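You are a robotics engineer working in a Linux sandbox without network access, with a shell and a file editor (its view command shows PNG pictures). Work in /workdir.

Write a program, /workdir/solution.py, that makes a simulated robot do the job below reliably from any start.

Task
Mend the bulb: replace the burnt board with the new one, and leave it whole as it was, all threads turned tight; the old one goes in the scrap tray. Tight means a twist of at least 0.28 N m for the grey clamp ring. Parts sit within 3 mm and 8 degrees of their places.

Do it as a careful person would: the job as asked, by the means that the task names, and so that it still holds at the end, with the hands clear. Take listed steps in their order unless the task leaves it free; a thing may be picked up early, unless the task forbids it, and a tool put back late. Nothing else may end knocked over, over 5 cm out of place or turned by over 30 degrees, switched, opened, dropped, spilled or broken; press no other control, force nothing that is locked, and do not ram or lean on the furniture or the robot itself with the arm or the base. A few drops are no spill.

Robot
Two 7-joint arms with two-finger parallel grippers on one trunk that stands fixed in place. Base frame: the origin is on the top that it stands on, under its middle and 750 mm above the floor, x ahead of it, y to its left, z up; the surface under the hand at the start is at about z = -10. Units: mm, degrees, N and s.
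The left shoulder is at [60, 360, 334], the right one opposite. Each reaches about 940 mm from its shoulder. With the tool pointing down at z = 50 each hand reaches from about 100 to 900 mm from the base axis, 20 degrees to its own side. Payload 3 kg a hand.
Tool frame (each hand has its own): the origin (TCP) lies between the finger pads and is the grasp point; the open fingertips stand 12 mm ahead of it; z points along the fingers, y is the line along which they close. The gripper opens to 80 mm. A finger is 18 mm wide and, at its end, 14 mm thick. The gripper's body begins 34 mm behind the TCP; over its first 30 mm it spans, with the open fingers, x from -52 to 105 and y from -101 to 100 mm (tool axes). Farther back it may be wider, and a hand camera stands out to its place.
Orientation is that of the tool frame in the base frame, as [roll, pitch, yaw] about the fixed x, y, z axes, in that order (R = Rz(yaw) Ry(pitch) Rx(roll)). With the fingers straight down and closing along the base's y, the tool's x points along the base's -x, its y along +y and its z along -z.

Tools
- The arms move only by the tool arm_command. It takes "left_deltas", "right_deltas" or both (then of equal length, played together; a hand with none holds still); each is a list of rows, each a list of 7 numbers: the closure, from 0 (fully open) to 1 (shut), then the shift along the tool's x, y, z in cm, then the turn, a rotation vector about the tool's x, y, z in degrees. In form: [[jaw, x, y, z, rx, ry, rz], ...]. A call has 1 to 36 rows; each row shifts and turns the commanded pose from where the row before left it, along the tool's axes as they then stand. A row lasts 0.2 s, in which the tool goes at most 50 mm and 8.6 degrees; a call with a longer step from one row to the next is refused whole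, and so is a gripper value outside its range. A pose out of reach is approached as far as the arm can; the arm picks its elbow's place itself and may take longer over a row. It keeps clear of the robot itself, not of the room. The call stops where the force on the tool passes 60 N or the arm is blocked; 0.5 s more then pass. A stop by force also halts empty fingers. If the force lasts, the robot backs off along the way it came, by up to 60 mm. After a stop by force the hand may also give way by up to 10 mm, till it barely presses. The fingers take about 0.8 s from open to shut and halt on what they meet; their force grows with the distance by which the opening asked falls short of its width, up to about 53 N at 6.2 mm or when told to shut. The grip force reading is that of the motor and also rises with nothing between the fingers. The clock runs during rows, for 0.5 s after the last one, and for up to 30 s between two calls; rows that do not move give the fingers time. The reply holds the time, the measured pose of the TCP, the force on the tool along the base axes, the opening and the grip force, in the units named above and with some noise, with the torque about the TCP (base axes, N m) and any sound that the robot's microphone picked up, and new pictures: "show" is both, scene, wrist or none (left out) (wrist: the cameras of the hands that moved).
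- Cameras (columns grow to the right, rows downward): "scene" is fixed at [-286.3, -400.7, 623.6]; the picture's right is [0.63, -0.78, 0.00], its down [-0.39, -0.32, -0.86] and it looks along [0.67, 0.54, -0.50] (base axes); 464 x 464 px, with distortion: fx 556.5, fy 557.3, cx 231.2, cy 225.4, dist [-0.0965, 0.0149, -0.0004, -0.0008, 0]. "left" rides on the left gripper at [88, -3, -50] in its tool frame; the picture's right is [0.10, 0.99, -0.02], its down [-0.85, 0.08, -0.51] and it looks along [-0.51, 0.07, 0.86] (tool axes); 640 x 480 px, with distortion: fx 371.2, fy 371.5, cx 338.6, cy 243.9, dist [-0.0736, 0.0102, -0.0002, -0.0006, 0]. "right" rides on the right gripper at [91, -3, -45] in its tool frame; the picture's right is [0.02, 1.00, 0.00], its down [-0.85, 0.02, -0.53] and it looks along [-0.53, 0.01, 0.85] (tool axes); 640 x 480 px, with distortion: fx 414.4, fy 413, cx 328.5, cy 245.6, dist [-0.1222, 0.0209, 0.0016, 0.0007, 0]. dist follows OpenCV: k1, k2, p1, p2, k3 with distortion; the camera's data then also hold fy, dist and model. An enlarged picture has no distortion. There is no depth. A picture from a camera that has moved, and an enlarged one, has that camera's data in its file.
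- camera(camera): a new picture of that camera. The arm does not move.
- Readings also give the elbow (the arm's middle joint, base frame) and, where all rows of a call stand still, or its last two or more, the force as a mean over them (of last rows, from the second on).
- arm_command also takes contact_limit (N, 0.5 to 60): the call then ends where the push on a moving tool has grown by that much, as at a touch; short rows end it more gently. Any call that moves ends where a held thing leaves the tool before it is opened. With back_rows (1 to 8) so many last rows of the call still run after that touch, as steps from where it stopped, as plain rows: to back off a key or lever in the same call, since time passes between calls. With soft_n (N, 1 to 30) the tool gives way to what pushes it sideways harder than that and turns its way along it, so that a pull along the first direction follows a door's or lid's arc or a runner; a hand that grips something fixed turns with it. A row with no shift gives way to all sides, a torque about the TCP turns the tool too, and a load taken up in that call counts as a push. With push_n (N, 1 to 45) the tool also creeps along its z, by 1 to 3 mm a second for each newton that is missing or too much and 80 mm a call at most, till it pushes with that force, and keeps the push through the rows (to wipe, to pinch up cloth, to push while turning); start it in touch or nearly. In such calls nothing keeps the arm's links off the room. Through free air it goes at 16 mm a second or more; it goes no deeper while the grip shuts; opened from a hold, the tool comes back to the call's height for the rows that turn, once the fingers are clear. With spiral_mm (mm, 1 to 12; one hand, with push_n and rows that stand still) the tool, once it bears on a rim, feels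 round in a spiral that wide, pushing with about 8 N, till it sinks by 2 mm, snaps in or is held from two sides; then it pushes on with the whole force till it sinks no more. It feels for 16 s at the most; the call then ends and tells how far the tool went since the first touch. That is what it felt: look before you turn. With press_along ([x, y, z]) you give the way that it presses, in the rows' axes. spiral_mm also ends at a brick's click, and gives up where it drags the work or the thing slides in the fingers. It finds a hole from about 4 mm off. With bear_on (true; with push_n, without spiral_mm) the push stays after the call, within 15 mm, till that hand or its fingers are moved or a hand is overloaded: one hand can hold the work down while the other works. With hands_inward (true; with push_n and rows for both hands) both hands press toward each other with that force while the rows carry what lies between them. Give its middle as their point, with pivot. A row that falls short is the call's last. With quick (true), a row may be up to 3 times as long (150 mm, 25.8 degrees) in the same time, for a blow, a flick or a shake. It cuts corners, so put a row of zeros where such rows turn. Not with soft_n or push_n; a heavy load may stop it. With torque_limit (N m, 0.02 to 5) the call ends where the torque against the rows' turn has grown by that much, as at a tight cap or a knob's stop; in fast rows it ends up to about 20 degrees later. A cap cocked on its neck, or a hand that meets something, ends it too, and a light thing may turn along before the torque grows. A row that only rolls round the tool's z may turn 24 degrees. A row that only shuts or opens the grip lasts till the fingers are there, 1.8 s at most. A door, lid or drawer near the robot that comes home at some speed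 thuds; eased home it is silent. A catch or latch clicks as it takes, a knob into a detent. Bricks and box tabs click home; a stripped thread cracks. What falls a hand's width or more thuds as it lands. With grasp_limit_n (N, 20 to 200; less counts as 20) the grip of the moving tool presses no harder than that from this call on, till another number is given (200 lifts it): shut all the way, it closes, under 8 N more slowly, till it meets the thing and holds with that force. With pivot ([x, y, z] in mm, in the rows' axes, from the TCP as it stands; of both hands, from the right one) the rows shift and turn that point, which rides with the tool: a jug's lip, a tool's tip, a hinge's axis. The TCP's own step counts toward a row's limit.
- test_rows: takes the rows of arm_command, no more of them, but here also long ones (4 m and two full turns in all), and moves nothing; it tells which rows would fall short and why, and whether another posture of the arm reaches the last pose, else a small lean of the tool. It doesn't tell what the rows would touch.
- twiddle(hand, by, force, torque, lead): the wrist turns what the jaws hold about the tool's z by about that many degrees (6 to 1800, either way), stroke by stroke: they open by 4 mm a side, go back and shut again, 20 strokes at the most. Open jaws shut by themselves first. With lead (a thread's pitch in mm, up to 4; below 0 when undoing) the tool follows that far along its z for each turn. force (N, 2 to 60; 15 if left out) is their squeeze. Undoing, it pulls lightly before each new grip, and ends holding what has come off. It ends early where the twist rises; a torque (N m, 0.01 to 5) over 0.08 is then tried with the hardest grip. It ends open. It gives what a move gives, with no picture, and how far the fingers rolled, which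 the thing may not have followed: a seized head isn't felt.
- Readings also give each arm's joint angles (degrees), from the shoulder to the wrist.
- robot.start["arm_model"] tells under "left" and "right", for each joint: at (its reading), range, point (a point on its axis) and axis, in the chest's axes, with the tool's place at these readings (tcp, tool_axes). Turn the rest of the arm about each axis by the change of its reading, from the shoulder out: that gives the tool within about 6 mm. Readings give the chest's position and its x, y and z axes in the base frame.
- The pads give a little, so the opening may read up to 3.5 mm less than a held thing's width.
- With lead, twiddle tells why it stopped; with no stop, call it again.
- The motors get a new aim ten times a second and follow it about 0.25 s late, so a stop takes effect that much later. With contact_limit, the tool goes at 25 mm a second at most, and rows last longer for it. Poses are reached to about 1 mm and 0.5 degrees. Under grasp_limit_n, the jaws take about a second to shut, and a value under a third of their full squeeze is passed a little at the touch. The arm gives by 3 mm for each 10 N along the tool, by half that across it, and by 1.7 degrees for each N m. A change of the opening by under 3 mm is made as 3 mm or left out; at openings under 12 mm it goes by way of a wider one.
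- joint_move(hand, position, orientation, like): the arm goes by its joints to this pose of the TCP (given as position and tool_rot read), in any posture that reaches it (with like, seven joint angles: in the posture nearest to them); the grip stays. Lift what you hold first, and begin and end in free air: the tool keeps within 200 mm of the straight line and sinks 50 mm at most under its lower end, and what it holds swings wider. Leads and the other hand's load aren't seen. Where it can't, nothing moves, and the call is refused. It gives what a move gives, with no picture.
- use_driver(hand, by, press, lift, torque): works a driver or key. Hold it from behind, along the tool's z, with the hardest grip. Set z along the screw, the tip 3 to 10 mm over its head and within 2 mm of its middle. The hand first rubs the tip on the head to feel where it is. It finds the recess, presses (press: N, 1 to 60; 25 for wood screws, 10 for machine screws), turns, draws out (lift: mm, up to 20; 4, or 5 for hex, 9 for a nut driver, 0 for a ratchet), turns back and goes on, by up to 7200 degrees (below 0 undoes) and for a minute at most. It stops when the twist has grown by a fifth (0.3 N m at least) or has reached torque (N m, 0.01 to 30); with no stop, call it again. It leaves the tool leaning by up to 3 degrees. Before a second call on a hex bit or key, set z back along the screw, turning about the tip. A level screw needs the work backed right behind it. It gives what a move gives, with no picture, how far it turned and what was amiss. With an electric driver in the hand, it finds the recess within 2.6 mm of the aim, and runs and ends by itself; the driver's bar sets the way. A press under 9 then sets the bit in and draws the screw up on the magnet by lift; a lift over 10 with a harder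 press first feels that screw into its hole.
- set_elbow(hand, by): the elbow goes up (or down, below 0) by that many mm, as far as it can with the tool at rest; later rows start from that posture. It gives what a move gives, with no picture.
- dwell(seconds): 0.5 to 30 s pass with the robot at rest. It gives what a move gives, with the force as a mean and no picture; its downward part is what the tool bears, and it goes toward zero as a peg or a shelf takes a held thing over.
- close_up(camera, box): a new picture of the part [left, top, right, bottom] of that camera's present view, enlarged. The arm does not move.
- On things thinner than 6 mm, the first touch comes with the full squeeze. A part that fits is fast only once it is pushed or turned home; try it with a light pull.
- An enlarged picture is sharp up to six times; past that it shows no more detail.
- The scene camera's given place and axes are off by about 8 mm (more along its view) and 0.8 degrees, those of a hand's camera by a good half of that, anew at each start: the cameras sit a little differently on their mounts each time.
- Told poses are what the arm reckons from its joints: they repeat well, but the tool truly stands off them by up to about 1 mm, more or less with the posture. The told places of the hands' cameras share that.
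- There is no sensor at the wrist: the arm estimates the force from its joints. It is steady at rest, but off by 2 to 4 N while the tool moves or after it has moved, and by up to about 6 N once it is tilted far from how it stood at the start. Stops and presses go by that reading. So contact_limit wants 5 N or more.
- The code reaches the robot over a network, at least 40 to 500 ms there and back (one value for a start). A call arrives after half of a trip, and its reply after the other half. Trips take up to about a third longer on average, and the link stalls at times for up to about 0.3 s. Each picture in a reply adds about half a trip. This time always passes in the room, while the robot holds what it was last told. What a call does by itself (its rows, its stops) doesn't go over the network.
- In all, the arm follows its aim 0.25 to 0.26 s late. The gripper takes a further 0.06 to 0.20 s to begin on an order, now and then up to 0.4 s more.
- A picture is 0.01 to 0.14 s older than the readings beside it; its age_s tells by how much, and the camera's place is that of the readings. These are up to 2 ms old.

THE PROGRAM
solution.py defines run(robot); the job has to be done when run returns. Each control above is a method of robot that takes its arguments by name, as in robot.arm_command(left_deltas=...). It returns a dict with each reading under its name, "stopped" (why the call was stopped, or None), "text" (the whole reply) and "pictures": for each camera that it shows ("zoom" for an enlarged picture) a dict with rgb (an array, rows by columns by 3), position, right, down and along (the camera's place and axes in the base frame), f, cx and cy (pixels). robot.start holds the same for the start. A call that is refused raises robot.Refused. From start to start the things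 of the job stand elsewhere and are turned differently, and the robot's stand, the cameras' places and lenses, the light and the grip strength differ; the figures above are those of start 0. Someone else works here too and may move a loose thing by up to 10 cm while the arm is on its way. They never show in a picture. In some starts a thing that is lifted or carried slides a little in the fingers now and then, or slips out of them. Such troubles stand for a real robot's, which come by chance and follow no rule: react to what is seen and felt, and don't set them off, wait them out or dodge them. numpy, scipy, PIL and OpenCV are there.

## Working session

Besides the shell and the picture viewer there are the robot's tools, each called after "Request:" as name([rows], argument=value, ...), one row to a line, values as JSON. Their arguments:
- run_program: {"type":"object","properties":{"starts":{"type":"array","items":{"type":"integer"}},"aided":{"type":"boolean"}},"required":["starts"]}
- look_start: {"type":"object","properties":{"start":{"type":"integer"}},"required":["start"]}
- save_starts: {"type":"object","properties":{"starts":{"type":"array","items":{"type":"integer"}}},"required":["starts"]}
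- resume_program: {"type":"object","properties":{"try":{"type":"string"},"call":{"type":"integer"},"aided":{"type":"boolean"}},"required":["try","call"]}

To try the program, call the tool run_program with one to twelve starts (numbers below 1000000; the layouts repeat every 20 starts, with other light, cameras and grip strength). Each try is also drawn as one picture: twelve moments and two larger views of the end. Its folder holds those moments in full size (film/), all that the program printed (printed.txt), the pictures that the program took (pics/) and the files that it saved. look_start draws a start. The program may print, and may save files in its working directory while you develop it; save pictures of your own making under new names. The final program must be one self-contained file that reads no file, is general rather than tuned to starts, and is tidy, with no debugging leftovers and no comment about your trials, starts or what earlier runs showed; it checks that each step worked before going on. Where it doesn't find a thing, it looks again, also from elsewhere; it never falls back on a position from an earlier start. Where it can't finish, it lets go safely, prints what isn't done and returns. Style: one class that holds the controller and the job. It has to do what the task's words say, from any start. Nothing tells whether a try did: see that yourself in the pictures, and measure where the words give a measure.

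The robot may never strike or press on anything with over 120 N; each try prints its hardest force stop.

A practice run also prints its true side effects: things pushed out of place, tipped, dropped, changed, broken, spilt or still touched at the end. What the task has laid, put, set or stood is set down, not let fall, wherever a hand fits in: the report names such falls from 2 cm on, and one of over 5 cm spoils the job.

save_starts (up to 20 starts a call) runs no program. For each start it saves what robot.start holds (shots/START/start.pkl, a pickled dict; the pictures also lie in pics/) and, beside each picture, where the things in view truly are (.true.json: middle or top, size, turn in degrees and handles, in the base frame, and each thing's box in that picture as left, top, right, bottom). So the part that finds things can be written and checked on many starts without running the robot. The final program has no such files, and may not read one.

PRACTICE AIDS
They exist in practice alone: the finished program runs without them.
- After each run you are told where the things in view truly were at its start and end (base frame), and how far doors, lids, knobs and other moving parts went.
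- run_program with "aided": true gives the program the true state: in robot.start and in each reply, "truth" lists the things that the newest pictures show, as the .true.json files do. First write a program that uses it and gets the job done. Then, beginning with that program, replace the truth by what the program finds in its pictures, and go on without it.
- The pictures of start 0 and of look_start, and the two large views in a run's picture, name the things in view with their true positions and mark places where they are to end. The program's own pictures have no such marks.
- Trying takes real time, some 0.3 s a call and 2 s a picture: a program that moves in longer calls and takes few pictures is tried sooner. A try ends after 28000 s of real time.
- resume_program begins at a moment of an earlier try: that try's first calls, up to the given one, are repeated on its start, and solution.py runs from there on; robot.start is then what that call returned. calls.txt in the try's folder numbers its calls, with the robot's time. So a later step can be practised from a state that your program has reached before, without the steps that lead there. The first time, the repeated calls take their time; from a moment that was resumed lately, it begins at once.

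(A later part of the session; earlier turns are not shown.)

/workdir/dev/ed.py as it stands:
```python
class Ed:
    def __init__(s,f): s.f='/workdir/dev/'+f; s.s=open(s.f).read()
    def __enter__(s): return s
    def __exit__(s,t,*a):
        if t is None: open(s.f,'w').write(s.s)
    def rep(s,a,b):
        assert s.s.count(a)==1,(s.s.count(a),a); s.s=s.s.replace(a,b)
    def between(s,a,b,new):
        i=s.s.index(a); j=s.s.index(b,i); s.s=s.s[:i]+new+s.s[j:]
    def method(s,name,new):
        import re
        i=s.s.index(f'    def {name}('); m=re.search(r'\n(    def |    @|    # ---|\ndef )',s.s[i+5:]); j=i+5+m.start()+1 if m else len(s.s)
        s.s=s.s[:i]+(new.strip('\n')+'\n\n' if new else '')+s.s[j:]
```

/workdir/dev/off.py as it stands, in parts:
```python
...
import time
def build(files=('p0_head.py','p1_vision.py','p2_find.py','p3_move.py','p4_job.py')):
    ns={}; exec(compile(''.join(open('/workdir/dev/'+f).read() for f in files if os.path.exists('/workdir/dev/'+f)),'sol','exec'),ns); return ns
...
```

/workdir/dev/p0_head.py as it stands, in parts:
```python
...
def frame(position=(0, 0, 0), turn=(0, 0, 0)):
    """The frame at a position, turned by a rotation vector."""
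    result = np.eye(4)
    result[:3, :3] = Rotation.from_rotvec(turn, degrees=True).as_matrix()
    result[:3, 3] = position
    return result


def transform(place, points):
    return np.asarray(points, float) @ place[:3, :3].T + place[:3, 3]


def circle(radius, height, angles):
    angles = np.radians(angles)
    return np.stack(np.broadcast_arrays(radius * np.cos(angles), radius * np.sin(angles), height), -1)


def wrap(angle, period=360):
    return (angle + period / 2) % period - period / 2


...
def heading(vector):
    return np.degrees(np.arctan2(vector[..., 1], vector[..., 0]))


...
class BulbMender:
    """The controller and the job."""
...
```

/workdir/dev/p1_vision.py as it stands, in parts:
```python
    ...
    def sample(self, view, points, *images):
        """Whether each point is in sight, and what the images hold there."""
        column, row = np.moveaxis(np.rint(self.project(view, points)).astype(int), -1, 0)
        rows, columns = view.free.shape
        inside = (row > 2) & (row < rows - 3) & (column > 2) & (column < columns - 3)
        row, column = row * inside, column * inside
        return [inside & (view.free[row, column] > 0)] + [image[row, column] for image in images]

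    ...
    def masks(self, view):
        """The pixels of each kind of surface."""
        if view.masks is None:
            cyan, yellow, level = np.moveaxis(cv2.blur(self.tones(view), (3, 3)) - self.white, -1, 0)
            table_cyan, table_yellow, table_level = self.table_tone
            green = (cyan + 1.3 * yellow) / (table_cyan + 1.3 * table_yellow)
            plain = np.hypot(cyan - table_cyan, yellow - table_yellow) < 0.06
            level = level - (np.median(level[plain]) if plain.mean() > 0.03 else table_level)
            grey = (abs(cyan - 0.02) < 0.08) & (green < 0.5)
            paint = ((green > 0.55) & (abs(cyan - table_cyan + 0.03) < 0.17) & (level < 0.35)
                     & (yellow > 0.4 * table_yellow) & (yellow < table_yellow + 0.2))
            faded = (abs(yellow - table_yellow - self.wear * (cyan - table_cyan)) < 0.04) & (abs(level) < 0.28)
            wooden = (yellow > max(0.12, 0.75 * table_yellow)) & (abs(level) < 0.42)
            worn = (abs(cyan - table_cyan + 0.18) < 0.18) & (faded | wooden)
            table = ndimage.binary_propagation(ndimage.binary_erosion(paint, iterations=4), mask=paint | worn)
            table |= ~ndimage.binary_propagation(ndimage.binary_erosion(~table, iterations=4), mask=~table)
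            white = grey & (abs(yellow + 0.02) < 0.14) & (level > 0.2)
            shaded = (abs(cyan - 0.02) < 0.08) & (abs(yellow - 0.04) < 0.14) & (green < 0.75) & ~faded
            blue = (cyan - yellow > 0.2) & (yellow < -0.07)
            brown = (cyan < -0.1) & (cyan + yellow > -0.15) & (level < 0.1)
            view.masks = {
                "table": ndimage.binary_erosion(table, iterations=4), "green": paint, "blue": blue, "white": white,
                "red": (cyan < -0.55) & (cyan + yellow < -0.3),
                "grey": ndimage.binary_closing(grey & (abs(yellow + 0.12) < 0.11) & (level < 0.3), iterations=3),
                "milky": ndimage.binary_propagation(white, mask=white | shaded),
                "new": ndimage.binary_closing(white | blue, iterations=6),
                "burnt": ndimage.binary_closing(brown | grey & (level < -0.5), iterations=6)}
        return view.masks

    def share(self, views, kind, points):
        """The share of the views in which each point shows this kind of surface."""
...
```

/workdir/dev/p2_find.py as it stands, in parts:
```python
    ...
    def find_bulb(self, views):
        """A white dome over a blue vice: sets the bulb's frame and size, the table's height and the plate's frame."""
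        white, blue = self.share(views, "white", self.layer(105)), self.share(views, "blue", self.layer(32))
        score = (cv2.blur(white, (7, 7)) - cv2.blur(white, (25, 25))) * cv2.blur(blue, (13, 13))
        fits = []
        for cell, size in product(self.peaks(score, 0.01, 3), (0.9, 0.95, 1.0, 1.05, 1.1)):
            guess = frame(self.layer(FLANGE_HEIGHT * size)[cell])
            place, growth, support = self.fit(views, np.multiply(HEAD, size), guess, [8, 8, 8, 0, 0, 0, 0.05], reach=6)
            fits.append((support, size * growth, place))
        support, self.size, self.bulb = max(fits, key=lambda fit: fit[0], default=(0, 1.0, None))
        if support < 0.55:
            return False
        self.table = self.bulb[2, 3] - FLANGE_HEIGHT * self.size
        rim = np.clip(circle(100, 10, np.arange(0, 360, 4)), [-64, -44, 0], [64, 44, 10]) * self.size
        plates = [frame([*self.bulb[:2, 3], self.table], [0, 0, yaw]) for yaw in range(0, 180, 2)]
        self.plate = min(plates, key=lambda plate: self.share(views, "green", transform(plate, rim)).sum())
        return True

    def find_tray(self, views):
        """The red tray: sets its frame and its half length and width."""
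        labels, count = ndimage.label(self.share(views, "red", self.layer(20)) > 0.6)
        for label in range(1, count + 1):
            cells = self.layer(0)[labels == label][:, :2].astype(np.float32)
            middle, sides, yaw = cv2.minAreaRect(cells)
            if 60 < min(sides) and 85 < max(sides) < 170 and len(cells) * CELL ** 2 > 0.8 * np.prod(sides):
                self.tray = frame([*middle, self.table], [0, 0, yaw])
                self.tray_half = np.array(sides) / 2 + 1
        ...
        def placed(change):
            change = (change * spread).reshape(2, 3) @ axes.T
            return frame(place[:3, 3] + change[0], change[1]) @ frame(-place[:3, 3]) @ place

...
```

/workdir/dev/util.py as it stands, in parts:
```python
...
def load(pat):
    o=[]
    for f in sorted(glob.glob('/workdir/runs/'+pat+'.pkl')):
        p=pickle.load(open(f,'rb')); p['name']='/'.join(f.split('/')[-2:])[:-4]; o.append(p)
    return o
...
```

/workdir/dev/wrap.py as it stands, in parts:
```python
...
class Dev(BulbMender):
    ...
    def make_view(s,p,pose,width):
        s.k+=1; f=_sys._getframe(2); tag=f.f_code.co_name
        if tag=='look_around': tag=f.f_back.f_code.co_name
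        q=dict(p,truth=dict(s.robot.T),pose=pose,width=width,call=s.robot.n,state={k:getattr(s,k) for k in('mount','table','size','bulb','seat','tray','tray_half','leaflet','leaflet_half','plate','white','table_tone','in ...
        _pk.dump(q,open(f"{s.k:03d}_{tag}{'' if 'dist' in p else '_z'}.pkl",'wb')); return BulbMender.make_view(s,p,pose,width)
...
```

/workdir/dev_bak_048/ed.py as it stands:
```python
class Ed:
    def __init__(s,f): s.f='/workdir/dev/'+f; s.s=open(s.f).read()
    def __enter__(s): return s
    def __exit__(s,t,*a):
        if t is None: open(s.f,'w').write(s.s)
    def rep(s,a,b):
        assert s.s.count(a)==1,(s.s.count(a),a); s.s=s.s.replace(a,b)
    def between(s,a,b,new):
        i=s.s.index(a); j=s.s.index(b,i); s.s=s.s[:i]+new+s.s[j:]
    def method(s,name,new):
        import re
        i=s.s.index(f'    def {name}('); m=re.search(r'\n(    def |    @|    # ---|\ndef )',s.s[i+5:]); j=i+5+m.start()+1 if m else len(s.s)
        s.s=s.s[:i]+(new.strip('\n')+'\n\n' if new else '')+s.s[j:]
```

View /workdir/pics/m.png

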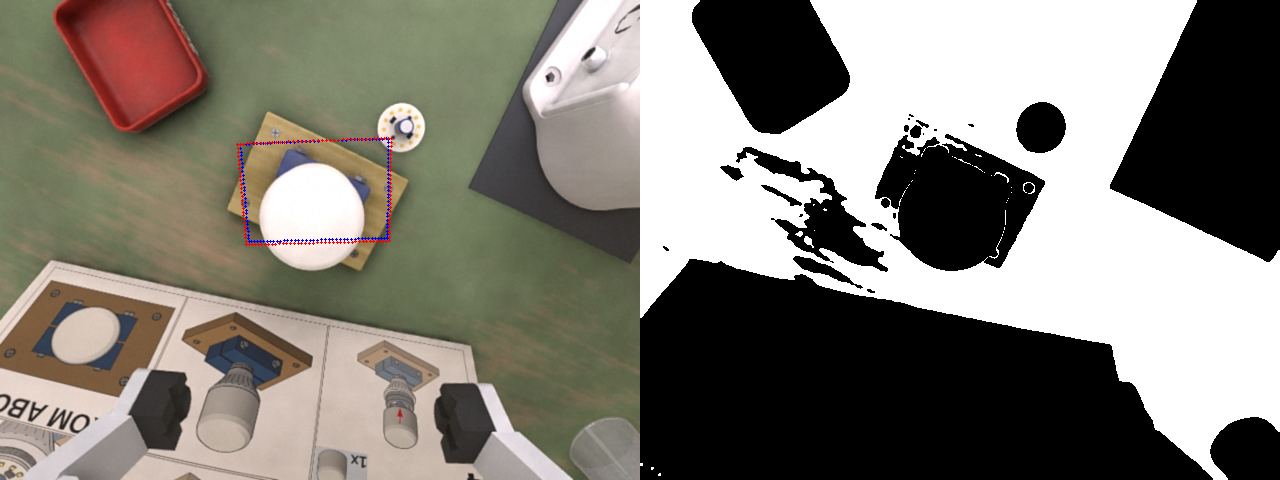

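```bash
cd /workdir/dev; cat > t28.py <<'E'
from off import *
seen=set()
def contrast(m,views,plate,half,h):
    half=np.array(half,float)
    pts=[]
    for d in (-2.5,2.5):
        xs=np.linspace(-1,1,15)[:,None]*0.9
        p=[np.c_[xs*half[0],np.full(15,s*(half[1]+d)),np.full(15,h)] for s in (-1,1)]+[np.c_[np.full(15,s*(half[0]+d)),xs*half[1],np.full(15,h)] for s in (-1,1)]
        pts.append(np.concatenate(p))
    pts=transform(plate,np.array(pts)*m.size); t=0
    for v in views:
        vis,c=m.sample(v,pts,v.log); t+=(np.minimum(norm(c[0]-c[1],axis=-1),0.3)*vis.all(0)).sum()
    return t
for r in sorted(glob.glob('/workdir/runs/0[345]*'),reverse=True):
    run=r.split('/')[-1]; k=run.split('start')[1]
    if k in seen or not os.path.exists(r+'/012_survey.pkl'): continue
    seen.add(k)
    try:
        ps=load(run+'/00*')+load(run+'/01[012]*'); p=ps[11]
        m=BulbMender.__new__(BulbMender); m.__dict__.update(p['state'])
        vs=[m.make_view(q,q['pose'],q['width']) for q in ps[:11]]
        ty=p['truth']['white bulb dome']['yaw']
    except Exception as e: print(run,'skip',e); continue
    yaws=np.arange(0,180,2)
    plates=[frame([*m.bulb[:2,3],m.table],[0,0,y]) for y in yaws]
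    if len(seen)<=4:
        pl=frame([*m.bulb[:2,3],m.table],[0,0,ty])
        print(max((round(contrast(m,vs,pl,(a,b),h)),a,b,h) for a in range(60,70) for b in range(40,50) for h in (6,8,10,12,14,16)))
    c=np.array([contrast(m,vs,pl,(65,45),12) for pl in plates]); y=yaws[c.argmax()]
    print(run,'old',wrap(heading(m.plate[:3,0])-ty,180).round(),'new',wrap(y-ty,180),'ratio',round(c[abs(wrap(yaws-y,180))>10].max()/c.max(),2),flush=True)
E
timeout 560 python3 t28.py > /tmp/t28.txt; head -12 /tmp/t28.txt; grep -c old /tmp/t28.txt; awk '$2=="old" && ($3>4||$3<-4||$5>2||$5<-2||$7>0.8)' /tmp/t28.txt
```

```text
(160, 68, 48, 10)
052_start1351 old -1.0 new 1.0 ratio 0.78
(153, 66, 45, 14)
052_start1348 old -1.0 new 1.0 ratio 0.74
(155, 67, 46, 14)
052_start1345 old 0.0 new 2.0 ratio 0.76
(154, 68, 47, 12)
052_start1327 old -1.0 new 1.0 ratio 0.76
052_start1310 old 2.0 new 0.0 ratio 0.71
052_start1202 old 0.0 new 0.0 ratio 0.7
052_start107 old -1.0 new 1.0 ratio 0.72
052_start106 old 0.0 new 0.0 ratio 0.71
89
052_start104 old 27.0 new -1.0 ratio 0.71
038_start71 old -1.0 new 3.0 ratio 0.8
```

```bash
cd /workdir/dev; cat > /tmp/e.py <<'E'
import sys; sys.path.insert(0,'/workdir/dev')
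from ed import Ed
with Ed('p2_find.py') as e:
    e.rep('''        rim = np.clip(circle(100, 10, np.arange(0, 360, 4)), [-64, -44, 0], [64, 44, 10]) * self.size
        plates = [frame([*self.bulb[:2, 3], self.table], [0, 0, yaw]) for yaw in range(0, 180, 2)]
        self.plate = min(plates, key=lambda plate: self.share(views, "green", transform(plate, rim)).sum())
        return True
''','''        plates = [frame([*self.bulb[:2, 3], self.table], [0, 0, yaw]) for yaw in range(0, 180, 2)]
        self.plate = max(plates, key=lambda plate: self.plate_match(views, plate))
        return True

    def plate_match(self, views, plate):
        """How much the colour changes across the edge of the vice's wooden plate, if that is so placed."""
        around = circle(85, 13, np.arange(0, 360, 4))
        rims = np.array([np.clip(around, np.negative(half), half) for half in ([64, 43, 13], [70, 49, 13])])
        samples = [self.sample(view, transform(plate, rims * self.size), view.log) for view in views]
        changes = [(inner - outer) * visible.all(0)[:, None] for visible, (inner, outer) in samples if visible.any()]
        return np.minimum(norm(np.median(changes, 0), axis=1), 0.5).sum()
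''')
E
python3 /tmp/e.py; cat > t28.py <<'E'
from off import *
seen=set()
for r in sorted(glob.glob('/workdir/runs/0[2345]*'),reverse=True):
    run=r.split('/')[-1]; k=run.split('start')[1]
    if k in seen or not os.path.exists(r+'/012_survey.pkl'): continue
    seen.add(k)
    try:
        ps=load(run+'/00*')+load(run+'/01[012]*'); p=ps[11]
        m=BulbMender.__new__(BulbMender); m.__dict__.update(p['state'])
        vs=[m.make_view(q,q['pose'],q['width']) for q in ps[:11]]
        ty=p['truth']['white bulb dome']['yaw']
    except Exception as e: print(run,'skip',e); continue
    yaws=np.arange(0,180,2)
    plates=[frame([*m.bulb[:2,3],m.table],[0,0,y]) for y in yaws]
    c=np.array([m.plate_match(vs,pl) for pl in plates]); y=yaws[c.argmax()]
    print(run,'old',wrap(heading(m.plate[:3,0])-ty,180).round(),'new',wrap(y-ty,180),'ratio',round(c[abs(wrap(yaws-y,180))>10].max()/c.max(),2),flush=True)
E
timeout 560 python3 t28.py > /tmp/t28.txt; head -12 /tmp/t28.txt; grep -c old /tmp/t28.txt; awk '$2=="old" && ($3>4||$3<-4||$5>2||$5<-2||$7>0.6)' /tmp/t28.txt
```

```text
052_start1351 old -1.0 new 1.0 ratio 0.55
052_start1348 old -1.0 new 1.0 ratio 0.51
052_start1345 old 0.0 new 0.0 ratio 0.45
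052_start1327 old -1.0 new -1.0 ratio 0.48
052_start1310 old 2.0 new 0.0 ratio 0.47
052_start1202 old 0.0 new 0.0 ratio 0.47
052_start107 old -1.0 new -1.0 ratio 0.44
052_start106 old 0.0 new 0.0 ratio 0.51
052_start104 old 27.0 new -1.0 ratio 0.59
052_start103 old 0.0 new 0.0 ratio 0.52
052_start101 old 0.0 new 0.0 ratio 0.49
052_start100 old -1.0 new -1.0 ratio 0.47
127
052_start104 old 27.0 new -1.0 ratio 0.59
```

```bash
cd /workdir/dev; grep -n '"green"' p*.py wrap.py; sed -i 's/ "green": paint,//' p1_vision.py; grep -n '"table": nd' p1_vision.py; for s in 1345 1348 1351; do echo == $s; awk '/STEP scrap_old/,/STEP measure_pins/' ../runs/052_start$s/log.txt | grep -v "test \|SEARCH\|far REC" | cut -c1-170 | head -60; done
```

```text
p1_vision.py:90:                "table": ndimage.binary_erosion(table, iterations=4), "green": paint, "blue": blue, "white": white,
90:                "table": ndimage.binary_erosion(table, iterations=4), "blue": blue, "white": white,
== 1345
STEP scrap_old_board call 126
   #127 t265.8 n1 [180.5, -19.8, 42.7] [180.0, -0.1, -120.1] F [2.3, 0.3, 0.3] Mz -0.17 w 33.3 0.0 q [-58, -19, 142, 156, 55, 14, -29] grasp_l200
   #128 set_elbow 12.754710180020083 [18.0, -192.1, 610.9] -> [57.9, -201.1, 618.9] [180.5, -19.8, 42.7] 33.3 0.0 q [-78, -15, 158, 158, 38, 9, -17] 1.599999999999966 Non
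   #130 t270.7 n10 [314.2, 73.9, 132.2] [179.9, -0.1, -149.9] F [0.4, 0.5, -0.3] Mz 0.04 w 33.3 0.1 q [-69, -19, 130, 136, 26, 34, 11]
   #131 set_elbow 11.56690188139919 [64.2, -194.1, 614.8] -> [92.0, -210.0, 622.0] [314.2, 74.2, 132.7] 33.3 0.0 q [-84, -14, 145, 136, 16, 32, 18] 1.5 None
APPROACH pick_up [313.8  74.4 102.4  30.    0.    0. ] 452/931 clear 65 slack 51
CONFIRM 23 burnt board [313.5  74.2  82.5] ax[-0.2 -0.2 57.3] yaw-0.0 was [313.8  74.4  81.8] sup 1.00 TRUE [314.0, 74.0] [81.0, 102.0] tilt0 yaw-86.0
   #133 t274.1 n2 [314.2, 74.1, 132.6] [179.9, 0.0, -149.8] F [1.3, 0.3, 0.6] Mz 0.04 w 33.3 0.0 q [-84, -14, 145, 136, 16, 32, 18]
   #134 t276.4 n7 [313.4, 73.9, 103.6] [179.9, 0.0, -149.8] F [1.2, -0.6, 0.5] Mz 0.16 w 33.3 0.0 q [-82, -20, 144, 136, 24, 29, 12] contact9
   #135 t278.0 n1 [313.3, 73.9, 103.6] [179.9, 0.0, -149.8] F [1.3, -0.6, 0.7] Mz 0.17 w 10.6 38.5 q [-81, -20, 144, 136, 24, 29, 12] grasp_l200
   #136 t280.7 n9 [313.3, 73.9, 119.3] [179.9, 0.0, -149.8] F [1.2, -0.1, -0.2] Mz -0.33 w 10.6 39.1 q [-80, -17, 141, 136, 21, 31, 14]
   #137 t282.3 n4 [313.3, 73.8, 145.2] [179.9, 0.0, -149.8] F [2.4, 0.7, 0.8] Mz -0.22 w 10.6 39.4 q [-77, -14, 137, 136, 17, 34, 17]
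FAULT at [382.  -27.2 145.1]
   #139 t284.7 n4 [382.3, -27.3, 145.7] [-179.9, -0.3, -177.9] F [0.8, 1.1, 0.6] Mz 0.08 w 10.6 39.1 q [-76, -9, 123, 144, 15, 31, 32]
   #140 t286.0 n1 [381.5, -27.1, 145.7] [-180.0, -0.1, -177.8] F [0.7, 0.5, 0.2] Mz 0.01 w 24.6 0.0 q [-75, -9, 123, 144, 14, 31, 33] heard: thud
   #141 t287.4 n1 [381.5, -27.1, 145.7] [-180.0, -0.1, -177.8] F [0.7, 0.5, 0.1] Mz 0.01 w 0.0 30.3 q [-75, -9, 123, 144, 14, 31, 33]
APPROACH failed 531 of 5733 scrap_old_board
Mishap: the burnt board slipped out of the fingers
   #142 t288.9 n1 [381.5, -27.1, 145.7] [-180.0, -0.1, -177.8] F [0.7, 0.5, 0.2] Mz 0.01 w 16.0 0.1 q [-75, -9, 123, 144, 14, 31, 33] grasp_l200
   #143 t291.0 n6 [381.7, -27.6, 190.4] [-180.0, -0.1, -177.8] F [0.4, -0.3, 1.2] Mz -0.24 w 16.0 0.1 q [-71, 2, 117, 143, -3, 37, 46]
   #145 t293.3 n5 [328.4, -16.5, 205.7] [-180.0, 0.0, 179.7] F [1.3, -0.1, -0.5] Mz -0.02 w 16.0 0.0 q [-75, 12, 126, 147, -15, 40, 63]
APPROACH look_around [327.3 -16.6 205.6   0.    0.    0. ] 152/400 clear 101 slack 38
   #148 t298.9 n19 [400.2, -79.5, 205.2] [179.8, -0.1, -60.2] F [0.5, -0.6, 0.5] Mz 0.01 w 16.0 0.0 q [-63, 28, 101, 144, -38, 48, -52]
   #149 set_elbow 38.60751799931245 [194.2, -446.0, 619.2] -> [124.0, -364.0, 653.9] [400.2, -79.9, 204.9] 16.0 0.0 q [-90, 10, 129, 146, -12, 40, -71] 1.8000000000000114
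APPROACH look_around [399.9 -79.5 205.6 120.    0.    0. ] 152/400 clear 57 slack 70
   #152 t304.8 n11 [346.4, -69.4, 205.4] [179.8, 0.0, -120.0] F [2.8, -1.3, -0.1] Mz 0.08 w 16.0 0.1 q [-97, 14, 141, 152, -14, 39, -4]
APPROACH look_around [345.5 -69.  205.6  60.    0.    0. ] 152/400 clear 82 slack 69
   #155 t322.9 n3 [376.7, -23.3, 205.4] [179.8, 0.0, -119.9] F [1.5, -1.8, -0.1] Mz -0.01 w 16.0 0.0 q [-91, 4, 138, 143, -4, 40, -10]
   #156 t328.1 n22 [376.7, -23.6, 102.7] [179.8, 0.0, -119.9] F [-0.5, 1.1, 1.1] Mz 0.09 w 16.0 0.0 q [-92, -14, 142, 144, 21, 25, -29] contact14
APPROACH look_around [376.4 -23.5 102.1  60.    0.    0. ] 169/400 clear 60 slack 46
   #159 t333.8 n19 [382.5, -33.8, 103.0] [-180.0, -0.1, 0.2] F [0.8, 0.6, 0.7] Mz -0.03 w 16.0 0.1 q [-93, -14, 141, 144, 21, 25, -149]
APPROACH look_around [382.5 -33.6 102.1 180.    0.    0. ] 169/400 clear 58 slack 25
   #162 t337.8 n11 [388.6, -50.7, 102.7] [179.8, 14.8, -60.1] F [1.5, 1.2, 0.1] Mz 0.06 w 16.0 0.2 q [-96, -13, 140, 144, 50, 30, -120]
   #163 t339.1 n2 [388.5, -50.6, 99.4] [179.8, 14.8, -60.0] F [1.2, 1.9, 0.6] Mz 0.18 w 16.0 0.0 q [-97, -14, 141, 144, 51, 30, -121] contact14
APPROACH look_around [388.3 -50.7  99.  120.  -15.    0. ] 169/400 clear 59 slack 39
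NEAR RECOGNISE 29 burnt board [382.4 -26.8  11. ] [382.  -26.7   0.7] ax[-0.1 -0.3 57.3] yaw-0.0 q 0.81 TRUE [382.0, -27.0] [1.0, 21.0] tilt0 yaw-116.0
   #165 t344.1 n1 [388.4, -50.6, 99.4] [179.8, 14.8, -60.0] F [1.1, 1.9, 0.6] Mz 0.18 w 31.0 0.0 q [-97, -14, 141, 144, 51, 30, -121] grasp_l200
   #167 t346.8 n7 [382.0, -26.9, 99.0] [180.0, 0.1, -29.9] F [0.0, 0.1, 1.5] Mz -0.01 w 31.0 0.2 q [-88, -17, 138, 143, 26, 26, -123]
   #168 t349.9 n11 [381.9, -26.5, 51.2] [180.0, 0.2, -30.0] F [0.9, 0.6, 1.2] Mz 0.04 w 31.0 0.0 q [-95, -25, 147, 140, 38, 22, -131] contact14
   #169 set_elbow 11.909063053636942 [122.9, -168.1, 591.0] -> [147.9, -189.0, 598.1] [381.9, -26.5, 51.2] 31.0 0.1 q [-108, -22, 158, 142, 25, 19, -122] 1.5 None
APPROACH pick_up [381.9 -26.8  21.4 150.    0.    0. ] 132/931 clear 45 slack 30
CONFIRM 30 burnt board [382.  -27.1   0.9] ax[ 0.  -0.2 57.3] yaw-28.0 was [382.  -26.7   0.7] sup 1.00 TRUE [382.0, -27.0] [1.0, 21.0] tilt0 yaw-116.0
   #171 t353.4 n2 [381.9, -26.6, 51.2] [180.0, 0.2, -30.0] F [1.2, 0.2, 0.6] Mz 0.11 w 31.0 0.0 q [-108, -22, 158, 142, 25, 19, -122]
   #172 t355.7 n7 [381.9, -27.1, 21.3] [180.0, 0.2, -30.0] F [2.0, -1.6, 0.7] Mz 0.06 w 31.0 0.0 q [-101, -29, 154, 139, 41, 18, -134] contact9
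   #173 t357.2 n1 [382.1, -27.1, 21.4] [180.0, -0.1, -30.0] F [1.8, -1.6, 0.9] Mz -0.21 w 10.4 39.0 q [-101, -29, 154, 139, 41, 18, -134] grasp_l200
   #174 t359.9 n9 [381.7, -27.4, 37.6] [180.0, -0.1, -30.0] F [0.2, 0.9, 1.4] Mz -0.29 w 10.4 38.8 q [-94, -28, 147, 139, 43, 21, -135]
   #175 t361.6 n4 [381.5, -27.0, 63.0] [180.0, -0.1, -30.0] F [2.5, -0.5, 0.8] Mz -0.23 w 10.4 38.5 q [-89, -24, 141, 141, 38, 23, -131]
   #176 set_elbow 14.368586995088208 [110.0, -169.8, 595.1] -> [141.0, -195.0, 604.1] [381.8, -27.0, 63.2] 10.4 38.8 q [-105, -20, 155, 142, 24, 20, -121] 1.7999999999999
   #178 t365.6 n4 [387.0, -35.1, 69.1] [180.0, -0.1, -30.0] F [0.9, -1.4, 0.6] Mz -0.15 w 10.4 38.9 q [-103, -19, 152, 143, 25, 21, -123]
APPROACH scrap_old_board [387.6 -35.   19.4 150.    0.2   0. ] 543/5733 clear 26 slack 29
   #180 t367.5 n2 [387.4, -34.8, 69.1] [180.0, -0.1, -30.0] F [0.6, -0.8, 0.6] Mz -0.2 w 10.4 38.8 q [-101, -20, 150, 143, 26, 21, -124]
   #181 t370.2 n9 [387.9, -35.0, 31.1] [180.0, -0.1, -30.0] F [1.3, -0.1, 1.0] Mz 0.1 w 10.4 38.9 q [-95, -29, 147, 139, 46, 21, -138] contact9
   #182 t373.1 n16 [388.5, -34.8, 21.2] [180.0, -0.1, -30.0] F [2.1, 0.4, 0.4] Mz -0.07 w 10.4 39.4 q [-93, -32, 146, 138, 51, 22, -142] contact6 stopped in row 10 (right
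LOWER 1.8
   #183 t374.4 n1 [388.4, -34.9, 21.1] [180.0, -0.1, -30.0] F [2.1, 0.3, -0.2] Mz -0.07 w 30.4 0.1 q [-93, -32, 146, 138, 51, 22, -142] grasp_l200
   #184 t376.1 n4 [387.4, -35.6, 53.0] [180.0, -0.1, -30.0] F [1.8, 0.0, -0.2] Mz -0.1 w 30.4 0.0 q [-88, -27, 140, 140, 45, 24, -137]
CONFIRM 32 burnt board [388.6 -35.1   0.7] ax[ 0.  -0.2 57.3] yaw-28.0 was [388.4 -34.8  -1.2] sup 0.99 TRUE [389.0, -36.0] [1.0, 21.0] tilt0 yaw-116.0
STEP measure_pins call 186
== 1348
STEP scrap_old_board call 126
   #127 t258.0 n1 [359.8, -79.6, 43.6] [179.9, -0.2, -59.9] F [-0.5, -0.9, -1.0] Mz 0.16 w 34.7 0.0 q [32, 17, 8, 152, -13, 11, -67] grasp_l200
   #129 t262.9 n19 [327.1, 233.2, 143.1] [179.9, 0.1, -170.2] F [0.2, -3.7, -1.2] Mz 0.11 w 34.7 0.0 q [56, 31, 9, 104, -7, 45, 60]
APPROACH pick_up [327.2 232.3 111.4  10.    0.    0. ] 377/931 clear 66 slack 34
CONFIRM 23 burnt board [326.7 232.3  90. ] ax[-0.2 -0.  57.3] yaw-0.0 was [327.2 232.3  88.6] sup 0.99 TRUE [327.0, 232.0] [89.0, 112.0] tilt0 yaw-87.0
   #131 t264.7 n2 [326.6, 232.1, 143.0] [179.9, 0.1, -170.1] F [0.7, -1.7, -1.0] Mz 0.15 w 34.7 0.1 q [56, 31, 9, 104, -7, 44, 60]
   #132 t266.9 n7 [326.5, 232.5, 112.9] [179.9, 0.1, -170.1] F [-0.3, -2.5, 0.0] Mz 0.16 w 34.7 0.1 q [57, 34, 9, 104, -7, 41, 60] contact9
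   #133 t268.4 n1 [326.5, 232.5, 112.8] [179.9, 0.1, -170.1] F [-0.5, -2.5, 0.1] Mz 0.16 w 11.6 64.9 q [57, 34, 9, 104, -7, 41, 60] grasp_l200
   #134 t271.1 n9 [326.6, 232.4, 128.8] [179.9, 0.1, -170.1] F [0.3, -1.0, -1.2] Mz -0.05 w 11.6 64.8 q [56, 32, 9, 104, -7, 43, 60]
   #135 t272.7 n4 [326.5, 232.3, 154.9] [179.9, 0.1, -170.1] F [-0.4, 1.0, -0.7] Mz 0.12 w 11.6 64.7 q [56, 29, 10, 104, -6, 46, 60]
FAULT at [401.2  70.6 154.7]
   #137 t275.4 n6 [400.3, 70.6, 155.3] [180.0, -0.1, -170.0] F [0.1, 0.2, -0.4] Mz 0.18 w 11.6 65.5 q [43, 15, 8, 127, -3, 37, 44]
   #138 t276.8 n1 [400.3, 70.9, 155.0] [-179.9, -0.1, -170.0] F [0.2, 0.0, -0.2] Mz 0.18 w 25.8 0.1 q [43, 15, 8, 127, -3, 37, 44] heard: thud
   #139 t278.2 n1 [400.3, 70.9, 155.0] [-179.9, -0.1, -170.0] F [0.0, 0.0, -0.1] Mz 0.18 w 0.0 49.5 q [43, 15, 8, 127, -3, 37, 44]
APPROACH failed 384 of 5733 scrap_old_board
Mishap: the burnt board slipped out of the fingers
   #140 t279.4 n1 [400.3, 70.9, 155.0] [-179.9, -0.1, -170.0] F [0.0, -0.1, -0.3] Mz 0.18 w 16.0 0.1 q [43, 15, 8, 127, -3, 37, 44] grasp_l200
   #141 t281.4 n6 [400.5, 71.5, 199.9] [-179.9, -0.1, -170.0] F [0.7, -1.4, -1.6] Mz -0.03 w 16.0 0.1 q [43, 10, 8, 126, -2, 43, 43]
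   #143 t283.6 n5 [343.2, 89.4, 214.0] [180.0, 0.0, -179.9] F [0.4, -1.8, 1.0] Mz 0.24 w 16.0 0.0 q [47, 6, 10, 129, -1, 44, 58]
APPROACH look_around [343.   88.8 213.2   0.    0.    0. ] 133/400 clear 127 slack 32
   #146 t290.0 n24 [413.9, 12.4, 213.2] [-179.9, 0.0, -60.0] F [-0.4, -1.2, 0.0] Mz 0.18 w 16.0 0.0 q [41, 3, 5, 133, 0, 43, -73]
APPROACH look_around [413.5  12.3 213.2 120.    0.    0. ] 133/400 clear 29 slack 75
   #149 t295.5 n19 [333.0, -9.8, 191.8] [-180.0, 14.9, -119.9] F [-0.8, -1.7, 0.7] Mz 0.1 w 16.0 0.1 q [42, -7, 10, 156, 11, 16, -17]
APPROACH look_around [332.9 -10.1 192.   60.  -15.    0. ] 133/400 clear 77 slack 34
   #152 t313.0 n10 [387.9, 69.7, 109.1] [180.0, -0.1, -100.1] F [-1.8, -2.0, -0.8] Mz 0.14 w 16.0 0.0 q [42, 20, 9, 129, -6, 31, -22]
APPROACH look_around [387.7  70.1 109.   80.    0.    0. ] 149/400 clear 42 slack 57
   #155 t317.2 n13 [372.9, 83.7, 109.3] [-180.0, 15.2, -179.8] F [-0.3, -1.0, 0.1] Mz 0.14 w 16.0 0.0 q [76, 20, -20, 133, -17, 19, 73]
   #156 t318.5 n2 [372.9, 83.7, 105.2] [-180.0, 15.2, -179.8] F [-0.3, -0.7, 0.9] Mz 0.23 w 16.0 0.1 q [76, 20, -20, 133, -17, 19, 73] contact14
APPROACH look_around [372.8  83.5 104.9   0.  -15.    0. ] 149/400 clear 59 slack 31
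   #159 t327.1 n35 [404.7, 58.3, 228.4] [-179.9, 0.1, -0.1] F [-0.3, -1.4, 2.2] Mz 0.19 w 16.0 0.1 q [78, 7, -28, 126, 5, 46, -133]
   #160 t328.9 n5 [404.0, 57.7, 108.6] [-179.9, 0.1, -0.1] F [-0.9, -1.9, 0.9] Mz 0.05 w 16.0 0.0 q [75, 22, -24, 128, 17, 32, -141]
APPROACH look_around [403.7  57.9 109.  180.    0.    0. ] 149/400 clear 29 slack 31
NEAR RECOGNISE 29 burnt board [400.8  70.7  11.4] [400.8  71.    0.2] ax[-0.2 -0.1 57.3] yaw-0.0 q 0.75 TRUE [401.0, 71.0] [0.0, 22.0] tilt0 yaw-87.0
   #162 t334.0 n1 [404.0, 57.7, 108.8] [-179.9, 0.0, -0.1] F [-1.0, -1.9, 1.0] Mz 0.04 w 32.0 0.2 q [75, 22, -24, 128, 16, 32, -141] grasp_l200
   #164 t340.7 n27 [401.0, 71.2, 288.2] [-180.0, 0.2, -150.2] F [-0.9, -1.2, 0.2] Mz 0.21 w 32.0 0.1 q [74, 3, -23, 121, 1, 55, 20]
   #165 t348.5 n35 [401.7, 71.2, 113.8] [-180.0, 0.2, -150.1] F [0.6, -1.0, 0.4] Mz 0.07 w 32.0 0.0 q [71, 21, -19, 127, 12, 32, 12] contact14
   #166 t352.0 n13 [401.9, 71.1, 53.9] [179.9, 0.2, -150.1] F [0.0, -1.4, 1.2] Mz 0.29 w 32.0 0.0 q [68, 29, -15, 125, 16, 26, 10] contact14
APPROACH pick_up [400.7  71.   22.9  30.    0.    0. ] 158/931 clear 46 slack 44
CONFIRM 30 burnt board [400.7  71.1   0.5] ax[-0.3 -0.2 57.3] yaw0.1 was [400.8  71.    0.2] sup 1.00 TRUE [401.0, 71.0] [0.0, 22.0] tilt0 yaw-87.0
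   #168 t353.7 n2 [400.7, 72.0, 53.7] [-180.0, 0.2, -150.1] F [0.5, -1.2, 1.0] Mz 0.25 w 32.0 0.1 q [68, 29, -15, 125, 16, 26, 10]
   #169 t356.1 n8 [400.4, 71.4, 23.2] [179.9, 0.2, -150.1] F [-0.3, -2.3, 1.6] Mz 0.39 w 32.0 0.0 q [66, 33, -12, 124, 18, 23, 9] contact9
   #170 t357.6 n1 [400.4, 71.5, 23.3] [-179.8, -0.3, -150.1] F [-0.6, -2.8, 1.1] Mz 0.35 w 11.6 64.9 q [66, 33, -13, 124, 18, 23, 9] grasp_l200
   #171 t360.2 n9 [400.8, 71.4, 38.7] [-179.8, -0.3, -150.1] F [-1.8, -2.0, -1.8] Mz 0.17 w 11.6 65.0 q [67, 31, -13, 125, 17, 25, 9]
   #172 t361.8 n4 [400.9, 71.5, 65.2] [-179.8, -0.2, -150.1] F [0.2, -0.5, 0.7] Mz 0.16 w 11.6 64.7 q [68, 28, -15, 126, 15, 28, 11]
   #174 t364.0 n4 [406.0, 63.0, 72.5] [-180.0, -1.0, -150.0] F [-0.8, -0.4, -0.1] Mz 0.28 w 11.6 65.2 q [67, 26, -15, 126, 15, 29, 10]
APPROACH scrap_old_board [405.1  62.5  23.   30.    0.7   0. ] 372/5733 clear 26 slack 45
   #176 t365.8 n2 [405.2, 62.3, 72.3] [-180.0, -0.9, -150.0] F [-0.3, -0.1, -0.5] Mz 0.29 w 11.6 65.1 q [68, 26, -17, 126, 16, 29, 9]
   #177 t368.4 n9 [405.2, 62.8, 35.5] [179.8, -0.5, -150.0] F [-0.7, -1.6, 0.6] Mz 0.15 w 11.6 64.9 q [66, 31, -14, 125, 18, 24, 7] contact9
   #178 t371.6 n16 [405.7, 63.5, 23.1] [179.8, -0.5, -150.0] F [-1.4, -0.9, 1.3] Mz 0.4 w 11.6 65.2 q [65, 33, -13, 124, 19, 23, 7] contact6 stopped in row 11 (right hand
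LOWER 0.1
   #179 t373.0 n1 [405.5, 62.8, 23.3] [179.8, -0.5, -150.0] F [-0.6, -1.5, -0.4] Mz 0.38 w 31.6 0.0 q [65, 33, -13, 125, 19, 23, 6] grasp_l200
   #180 t374.7 n4 [405.2, 62.8, 56.5] [179.8, -0.5, -150.0] F [0.6, -2.4, -1.3] Mz -0.06 w 31.6 0.0 q [67, 28, -15, 126, 17, 27, 8]
CONFIRM 32 burnt board [404.9  62.6   0.6] ax[-0.3 -0.2 57.3] yaw0.2 was [405.7  63.4   0.1] sup 1.00 TRUE [405.0, 62.0] [0.0, 22.0] tilt0 yaw-89.0
STEP measure_pins call 182
== 1351
STEP scrap_old_board call 125
   #126 t253.6 n1 [399.9, 139.3, 38.0] [-179.9, -0.2, 179.8] F [0.8, 1.3, 0.4] Mz -0.11 w 33.1 0.1 q [45, 37, 10, 113, -12, 30, 64] grasp_l200
   #128 t258.2 n17 [291.8, 76.6, 128.5] [179.9, -0.1, -90.0] F [0.8, 2.2, 0.3] Mz 0.01 w 33.1 0.0 q [28, 13, 32, 138, -14, 30, -17]
APPROACH pick_up [292.3  77.7  98.   90.    0.    0. ] 447/931 clear 65 slack 49
CONFIRM 23 burnt board [292.2  77.   78.2] ax[ 0.1 -0.2 57.3] yaw0.0 was [292.3  77.7  77.1] sup 0.99 TRUE [292.0, 78.0] [78.0, 98.0] tilt0 yaw-87.0
   #130 t259.9 n2 [291.8, 76.7, 128.4] [179.9, -0.1, -90.1] F [0.8, 2.1, 0.3] Mz 0.02 w 33.1 0.0 q [28, 13, 32, 138, -14, 30, -17]
   #131 t262.1 n7 [292.2, 76.9, 99.3] [179.9, -0.1, -90.1] F [0.8, 1.9, 2.0] Mz 0.3 w 33.1 0.1 q [30, 18, 29, 137, -19, 27, -14] contact9
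   #132 t263.3 n1 [292.2, 76.8, 99.2] [179.9, -0.1, -90.1] F [1.0, 1.8, 2.2] Mz 0.28 w 10.6 65.0 q [30, 18, 29, 137, -19, 27, -14] grasp_l200
   #133 t265.9 n9 [291.9, 76.5, 115.0] [179.9, -0.1, -90.1] F [0.8, 1.2, 0.7] Mz -0.11 w 10.6 64.9 q [29, 15, 30, 138, -16, 29, -16]
   #134 t267.5 n4 [291.7, 76.8, 140.9] [179.9, -0.1, -90.1] F [0.3, 1.8, 0.6] Mz -0.06 w 10.6 65.3 q [27, 11, 33, 138, -12, 32, -19]
FAULT at [188.4 -10.3 141.1]
   #136 t270.8 n9 [188.1, -10.7, 141.2] [179.9, -0.4, -24.0] F [1.1, 1.2, 1.5] Mz -0.09 w 10.6 65.3 q [31, -9, 41, 161, 12, 26, -95]
   #137 t272.1 n1 [188.4, -10.7, 141.2] [180.0, -0.4, -24.1] F [1.6, 1.1, 1.6] Mz -0.09 w 24.7 0.0 q [31, -9, 41, 161, 12, 26, -94] heard: thud
   #138 t273.4 n1 [188.4, -10.7, 141.2] [180.0, -0.4, -24.1] F [1.5, 1.2, 1.6] Mz -0.1 w 0.0 50.0 q [31, -9, 41, 161, 12, 26, -94]
APPROACH failed 488 of 5733 scrap_old_board
Mishap: the burnt board slipped out of the fingers
   #139 t274.5 n1 [188.4, -10.8, 141.1] [180.0, -0.4, -24.1] F [1.6, 1.2, 1.6] Mz -0.09 w 16.0 0.0 q [31, -9, 41, 161, 12, 26, -94] grasp_l200
   #140 t276.6 n6 [188.1, -11.1, 186.3] [180.0, -0.4, -24.0] F [1.2, 0.1, 0.0] Mz -0.04 w 16.0 0.0 q [35, -18, 37, 159, 18, 36, -99]
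   #142 t278.8 n5 [222.4, -23.8, 217.2] [-180.0, 0.1, -19.8] F [0.2, 3.1, 1.3] Mz 0.07 w 16.0 0.1 q [34, -22, 32, 158, 17, 42, -109]
APPROACH look_around [221.8 -23.6 217.7 160.    0.    0. ] 151/400 clear 71 slack 64
   #145 t284.5 n21 [154.4, -22.3, 217.4] [179.8, 0.1, -159.8] F [1.5, 1.1, 1.3] Mz 0.15 w 16.0 0.1 q [19, -42, 59, 159, 45, 55, 20]
   #146 set_elbow 62.47037660571971 [-138.0, -354.0, 593.9] -> [-1.0, -400.0, 652.2] [154.4, -22.2, 217.7] 16.0 0.0 q [56, -25, 20, 162, 12, 42, 44] 1.8999999999999773 No
APPROACH look_around [154.3 -22.3 217.7  20.    0.    0. ] 151/400 clear 41 slack 36
   #149 t290.1 n11 [181.0, -45.3, 217.2] [180.0, 0.2, -100.0] F [-0.1, 1.2, 0.9] Mz 0.17 w 16.0 0.1 q [63, -27, 6, 164, 4, 42, -14]
APPROACH look_around [181.3 -45.9 217.7  80.    0.    0. ] 151/400 clear 48 slack 47
   #152 t309.2 n8 [190.4, -0.1, 108.7] [-180.0, -0.1, -100.1] F [0.6, 1.7, 1.2] Mz 0.07 w 16.0 0.0 q [60, 0, 9, 159, 0, 20, -9]
APPROACH look_around [190.5   0.5 108.5  80.    0.    0. ] 155/400 clear 52 slack 40
   #155 t314.4 n18 [202.8, -9.8, 108.2] [-179.9, 15.3, 0.1] F [0.5, 2.6, 1.9] Mz 0.37 w 16.0 0.0 q [54, 2, 10, 154, 25, 32, -138]
APPROACH look_around [202.7  -9.9 108.  180.  -15.    0. ] 155/400 clear 77 slack 40
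   #158 t317.9 n10 [178.8, -3.2, 108.4] [180.0, 0.0, -40.0] F [-0.4, 1.1, 1.3] Mz 0.01 w 16.0 0.0 q [57, 0, 13, 160, 0, 19, -68]
APPROACH look_around [179.3  -2.7 108.5 140.    0.    0. ] 155/400 clear 46 slack 40
NEAR RECOGNISE 29 burnt board [187.6 -10.8   7. ] [187.6 -10.5  -3.2] ax[ 0.1 -0.3 57.3] yaw0.0 q 0.82 TRUE [188.0, -10.0] [-3.0, 17.0] tilt0 yaw-16.0
   #160 t322.4 n1 [178.9, -3.2, 108.4] [180.0, 0.0, -39.9] F [-0.4, 1.1, 1.3] Mz 0.01 w 31.0 0.1 q [57, 0, 13, 160, 0, 19, -68] grasp_l200
   #162 t324.8 n6 [187.8, -11.0, 107.9] [180.0, 0.1, 0.2] F [0.3, 2.1, 1.3] Mz 0.03 w 31.0 0.1 q [56, 0, 13, 161, 0, 19, -110]
   #163 t328.4 n14 [187.5, -10.4, 47.1] [180.0, 0.1, 0.1] F [-0.3, 1.2, 1.8] Mz 0.14 w 31.0 0.2 q [63, 13, 4, 159, -7, 8, -105] contact14
APPROACH pick_up [187.6 -10.7  17.7 180.    0.    0. ] 191/931 clear 51 slack 15
CONFIRM 30 burnt board [188.  -10.3  -2.9] ax[ 0.3  0.1 57.3] yaw66.0 was [187.6 -10.5  -3.2] sup 1.00 TRUE [188.0, -10.0] [-3.0, 17.0] tilt0 yaw-16.0
   #165 t330.1 n2 [187.5, -10.4, 47.2] [180.0, 0.1, 0.1] F [-0.2, 1.3, 1.8] Mz 0.14 w 31.0 0.0 q [63, 13, 4, 159, -7, 8, -105]
   #166 t332.3 n7 [188.0, -10.1, 17.5] [180.0, 0.1, 0.1] F [-0.1, 1.8, 1.7] Mz 0.2 w 31.0 0.0 q [65, 19, 1, 157, -9, 3, -103] contact9
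   #167 t333.8 n1 [188.0, -10.2, 17.6] [180.0, 0.1, 0.1] F [-0.2, 1.8, 2.0] Mz 0.21 w 10.6 64.7 q [65, 19, 1, 157, -9, 3, -103] grasp_l200
   #168 t336.4 n9 [187.9, -10.1, 33.4] [180.0, 0.1, 0.1] F [-0.1, 2.5, -0.3] Mz 0.15 w 10.6 65.6 q [64, 16, 3, 158, -9, 5, -103]
   #169 t338.0 n4 [188.0, -10.3, 59.5] [180.0, 0.1, 0.1] F [0.3, 1.4, 0.4] Mz 0.02 w 10.6 64.7 q [61, 10, 7, 159, -6, 10, -105]
   #171 t340.2 n4 [182.3, -15.5, 67.1] [180.0, 0.1, 0.1] F [1.9, 2.2, 1.9] Mz 0.09 w 10.6 65.1 q [60, 8, 8, 161, -5, 10, -105]
APPROACH scrap_old_board [182.1 -15.4  17.  180.    0.2   0. ] 482/5733 clear 26 slack 13
   #173 t341.8 n2 [181.9, -15.3, 66.9] [180.0, -0.4, 0.1] F [2.1, 2.3, 1.6] Mz 0.15 w 10.6 65.1 q [61, 8, 7, 161, -7, 10, -104]
   #174 t344.4 n9 [182.4, -15.8, 28.2] [180.0, -0.4, 0.1] F [0.3, 1.3, 2.5] Mz 0.07 w 10.6 64.9 q [65, 16, 1, 159, -13, 3, -99] contact9
   #175 t347.0 n16 [182.7, -15.3, 17.8] [180.0, -0.4, 0.1] F [0.5, 1.7, 2.5] Mz 0.12 w 10.6 65.2 q [67, 19, 0, 158, -13, 2, -99] contact6 stopped in row 9 (right hand): t
LOWER 0.8
   #176 t348.2 n1 [182.7, -15.3, 17.8] [180.0, -0.4, 0.1] F [0.5, 1.7, 2.5] Mz 0.12 w 30.6 0.1 q [67, 19, 0, 158, -13, 2, -99] grasp_l200
   #177 t349.8 n4 [182.6, -15.5, 50.0] [180.0, -0.4, 0.1] F [0.8, 1.4, -0.1] Mz -0.07 w 30.6 0.0 q [62, 11, 5, 160, -11, 7, -101]
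CONFIRM 32 burnt board [182.4 -15.5  -3.2] ax[ 0.3  0.1 57.3] yaw66.0 was [182.8 -15.3  -3.5] sup 1.00 TRUE [183.0, -15.0] [-3.0, 17.0] tilt0 yaw-16.0
STEP measure_pins call 179
```

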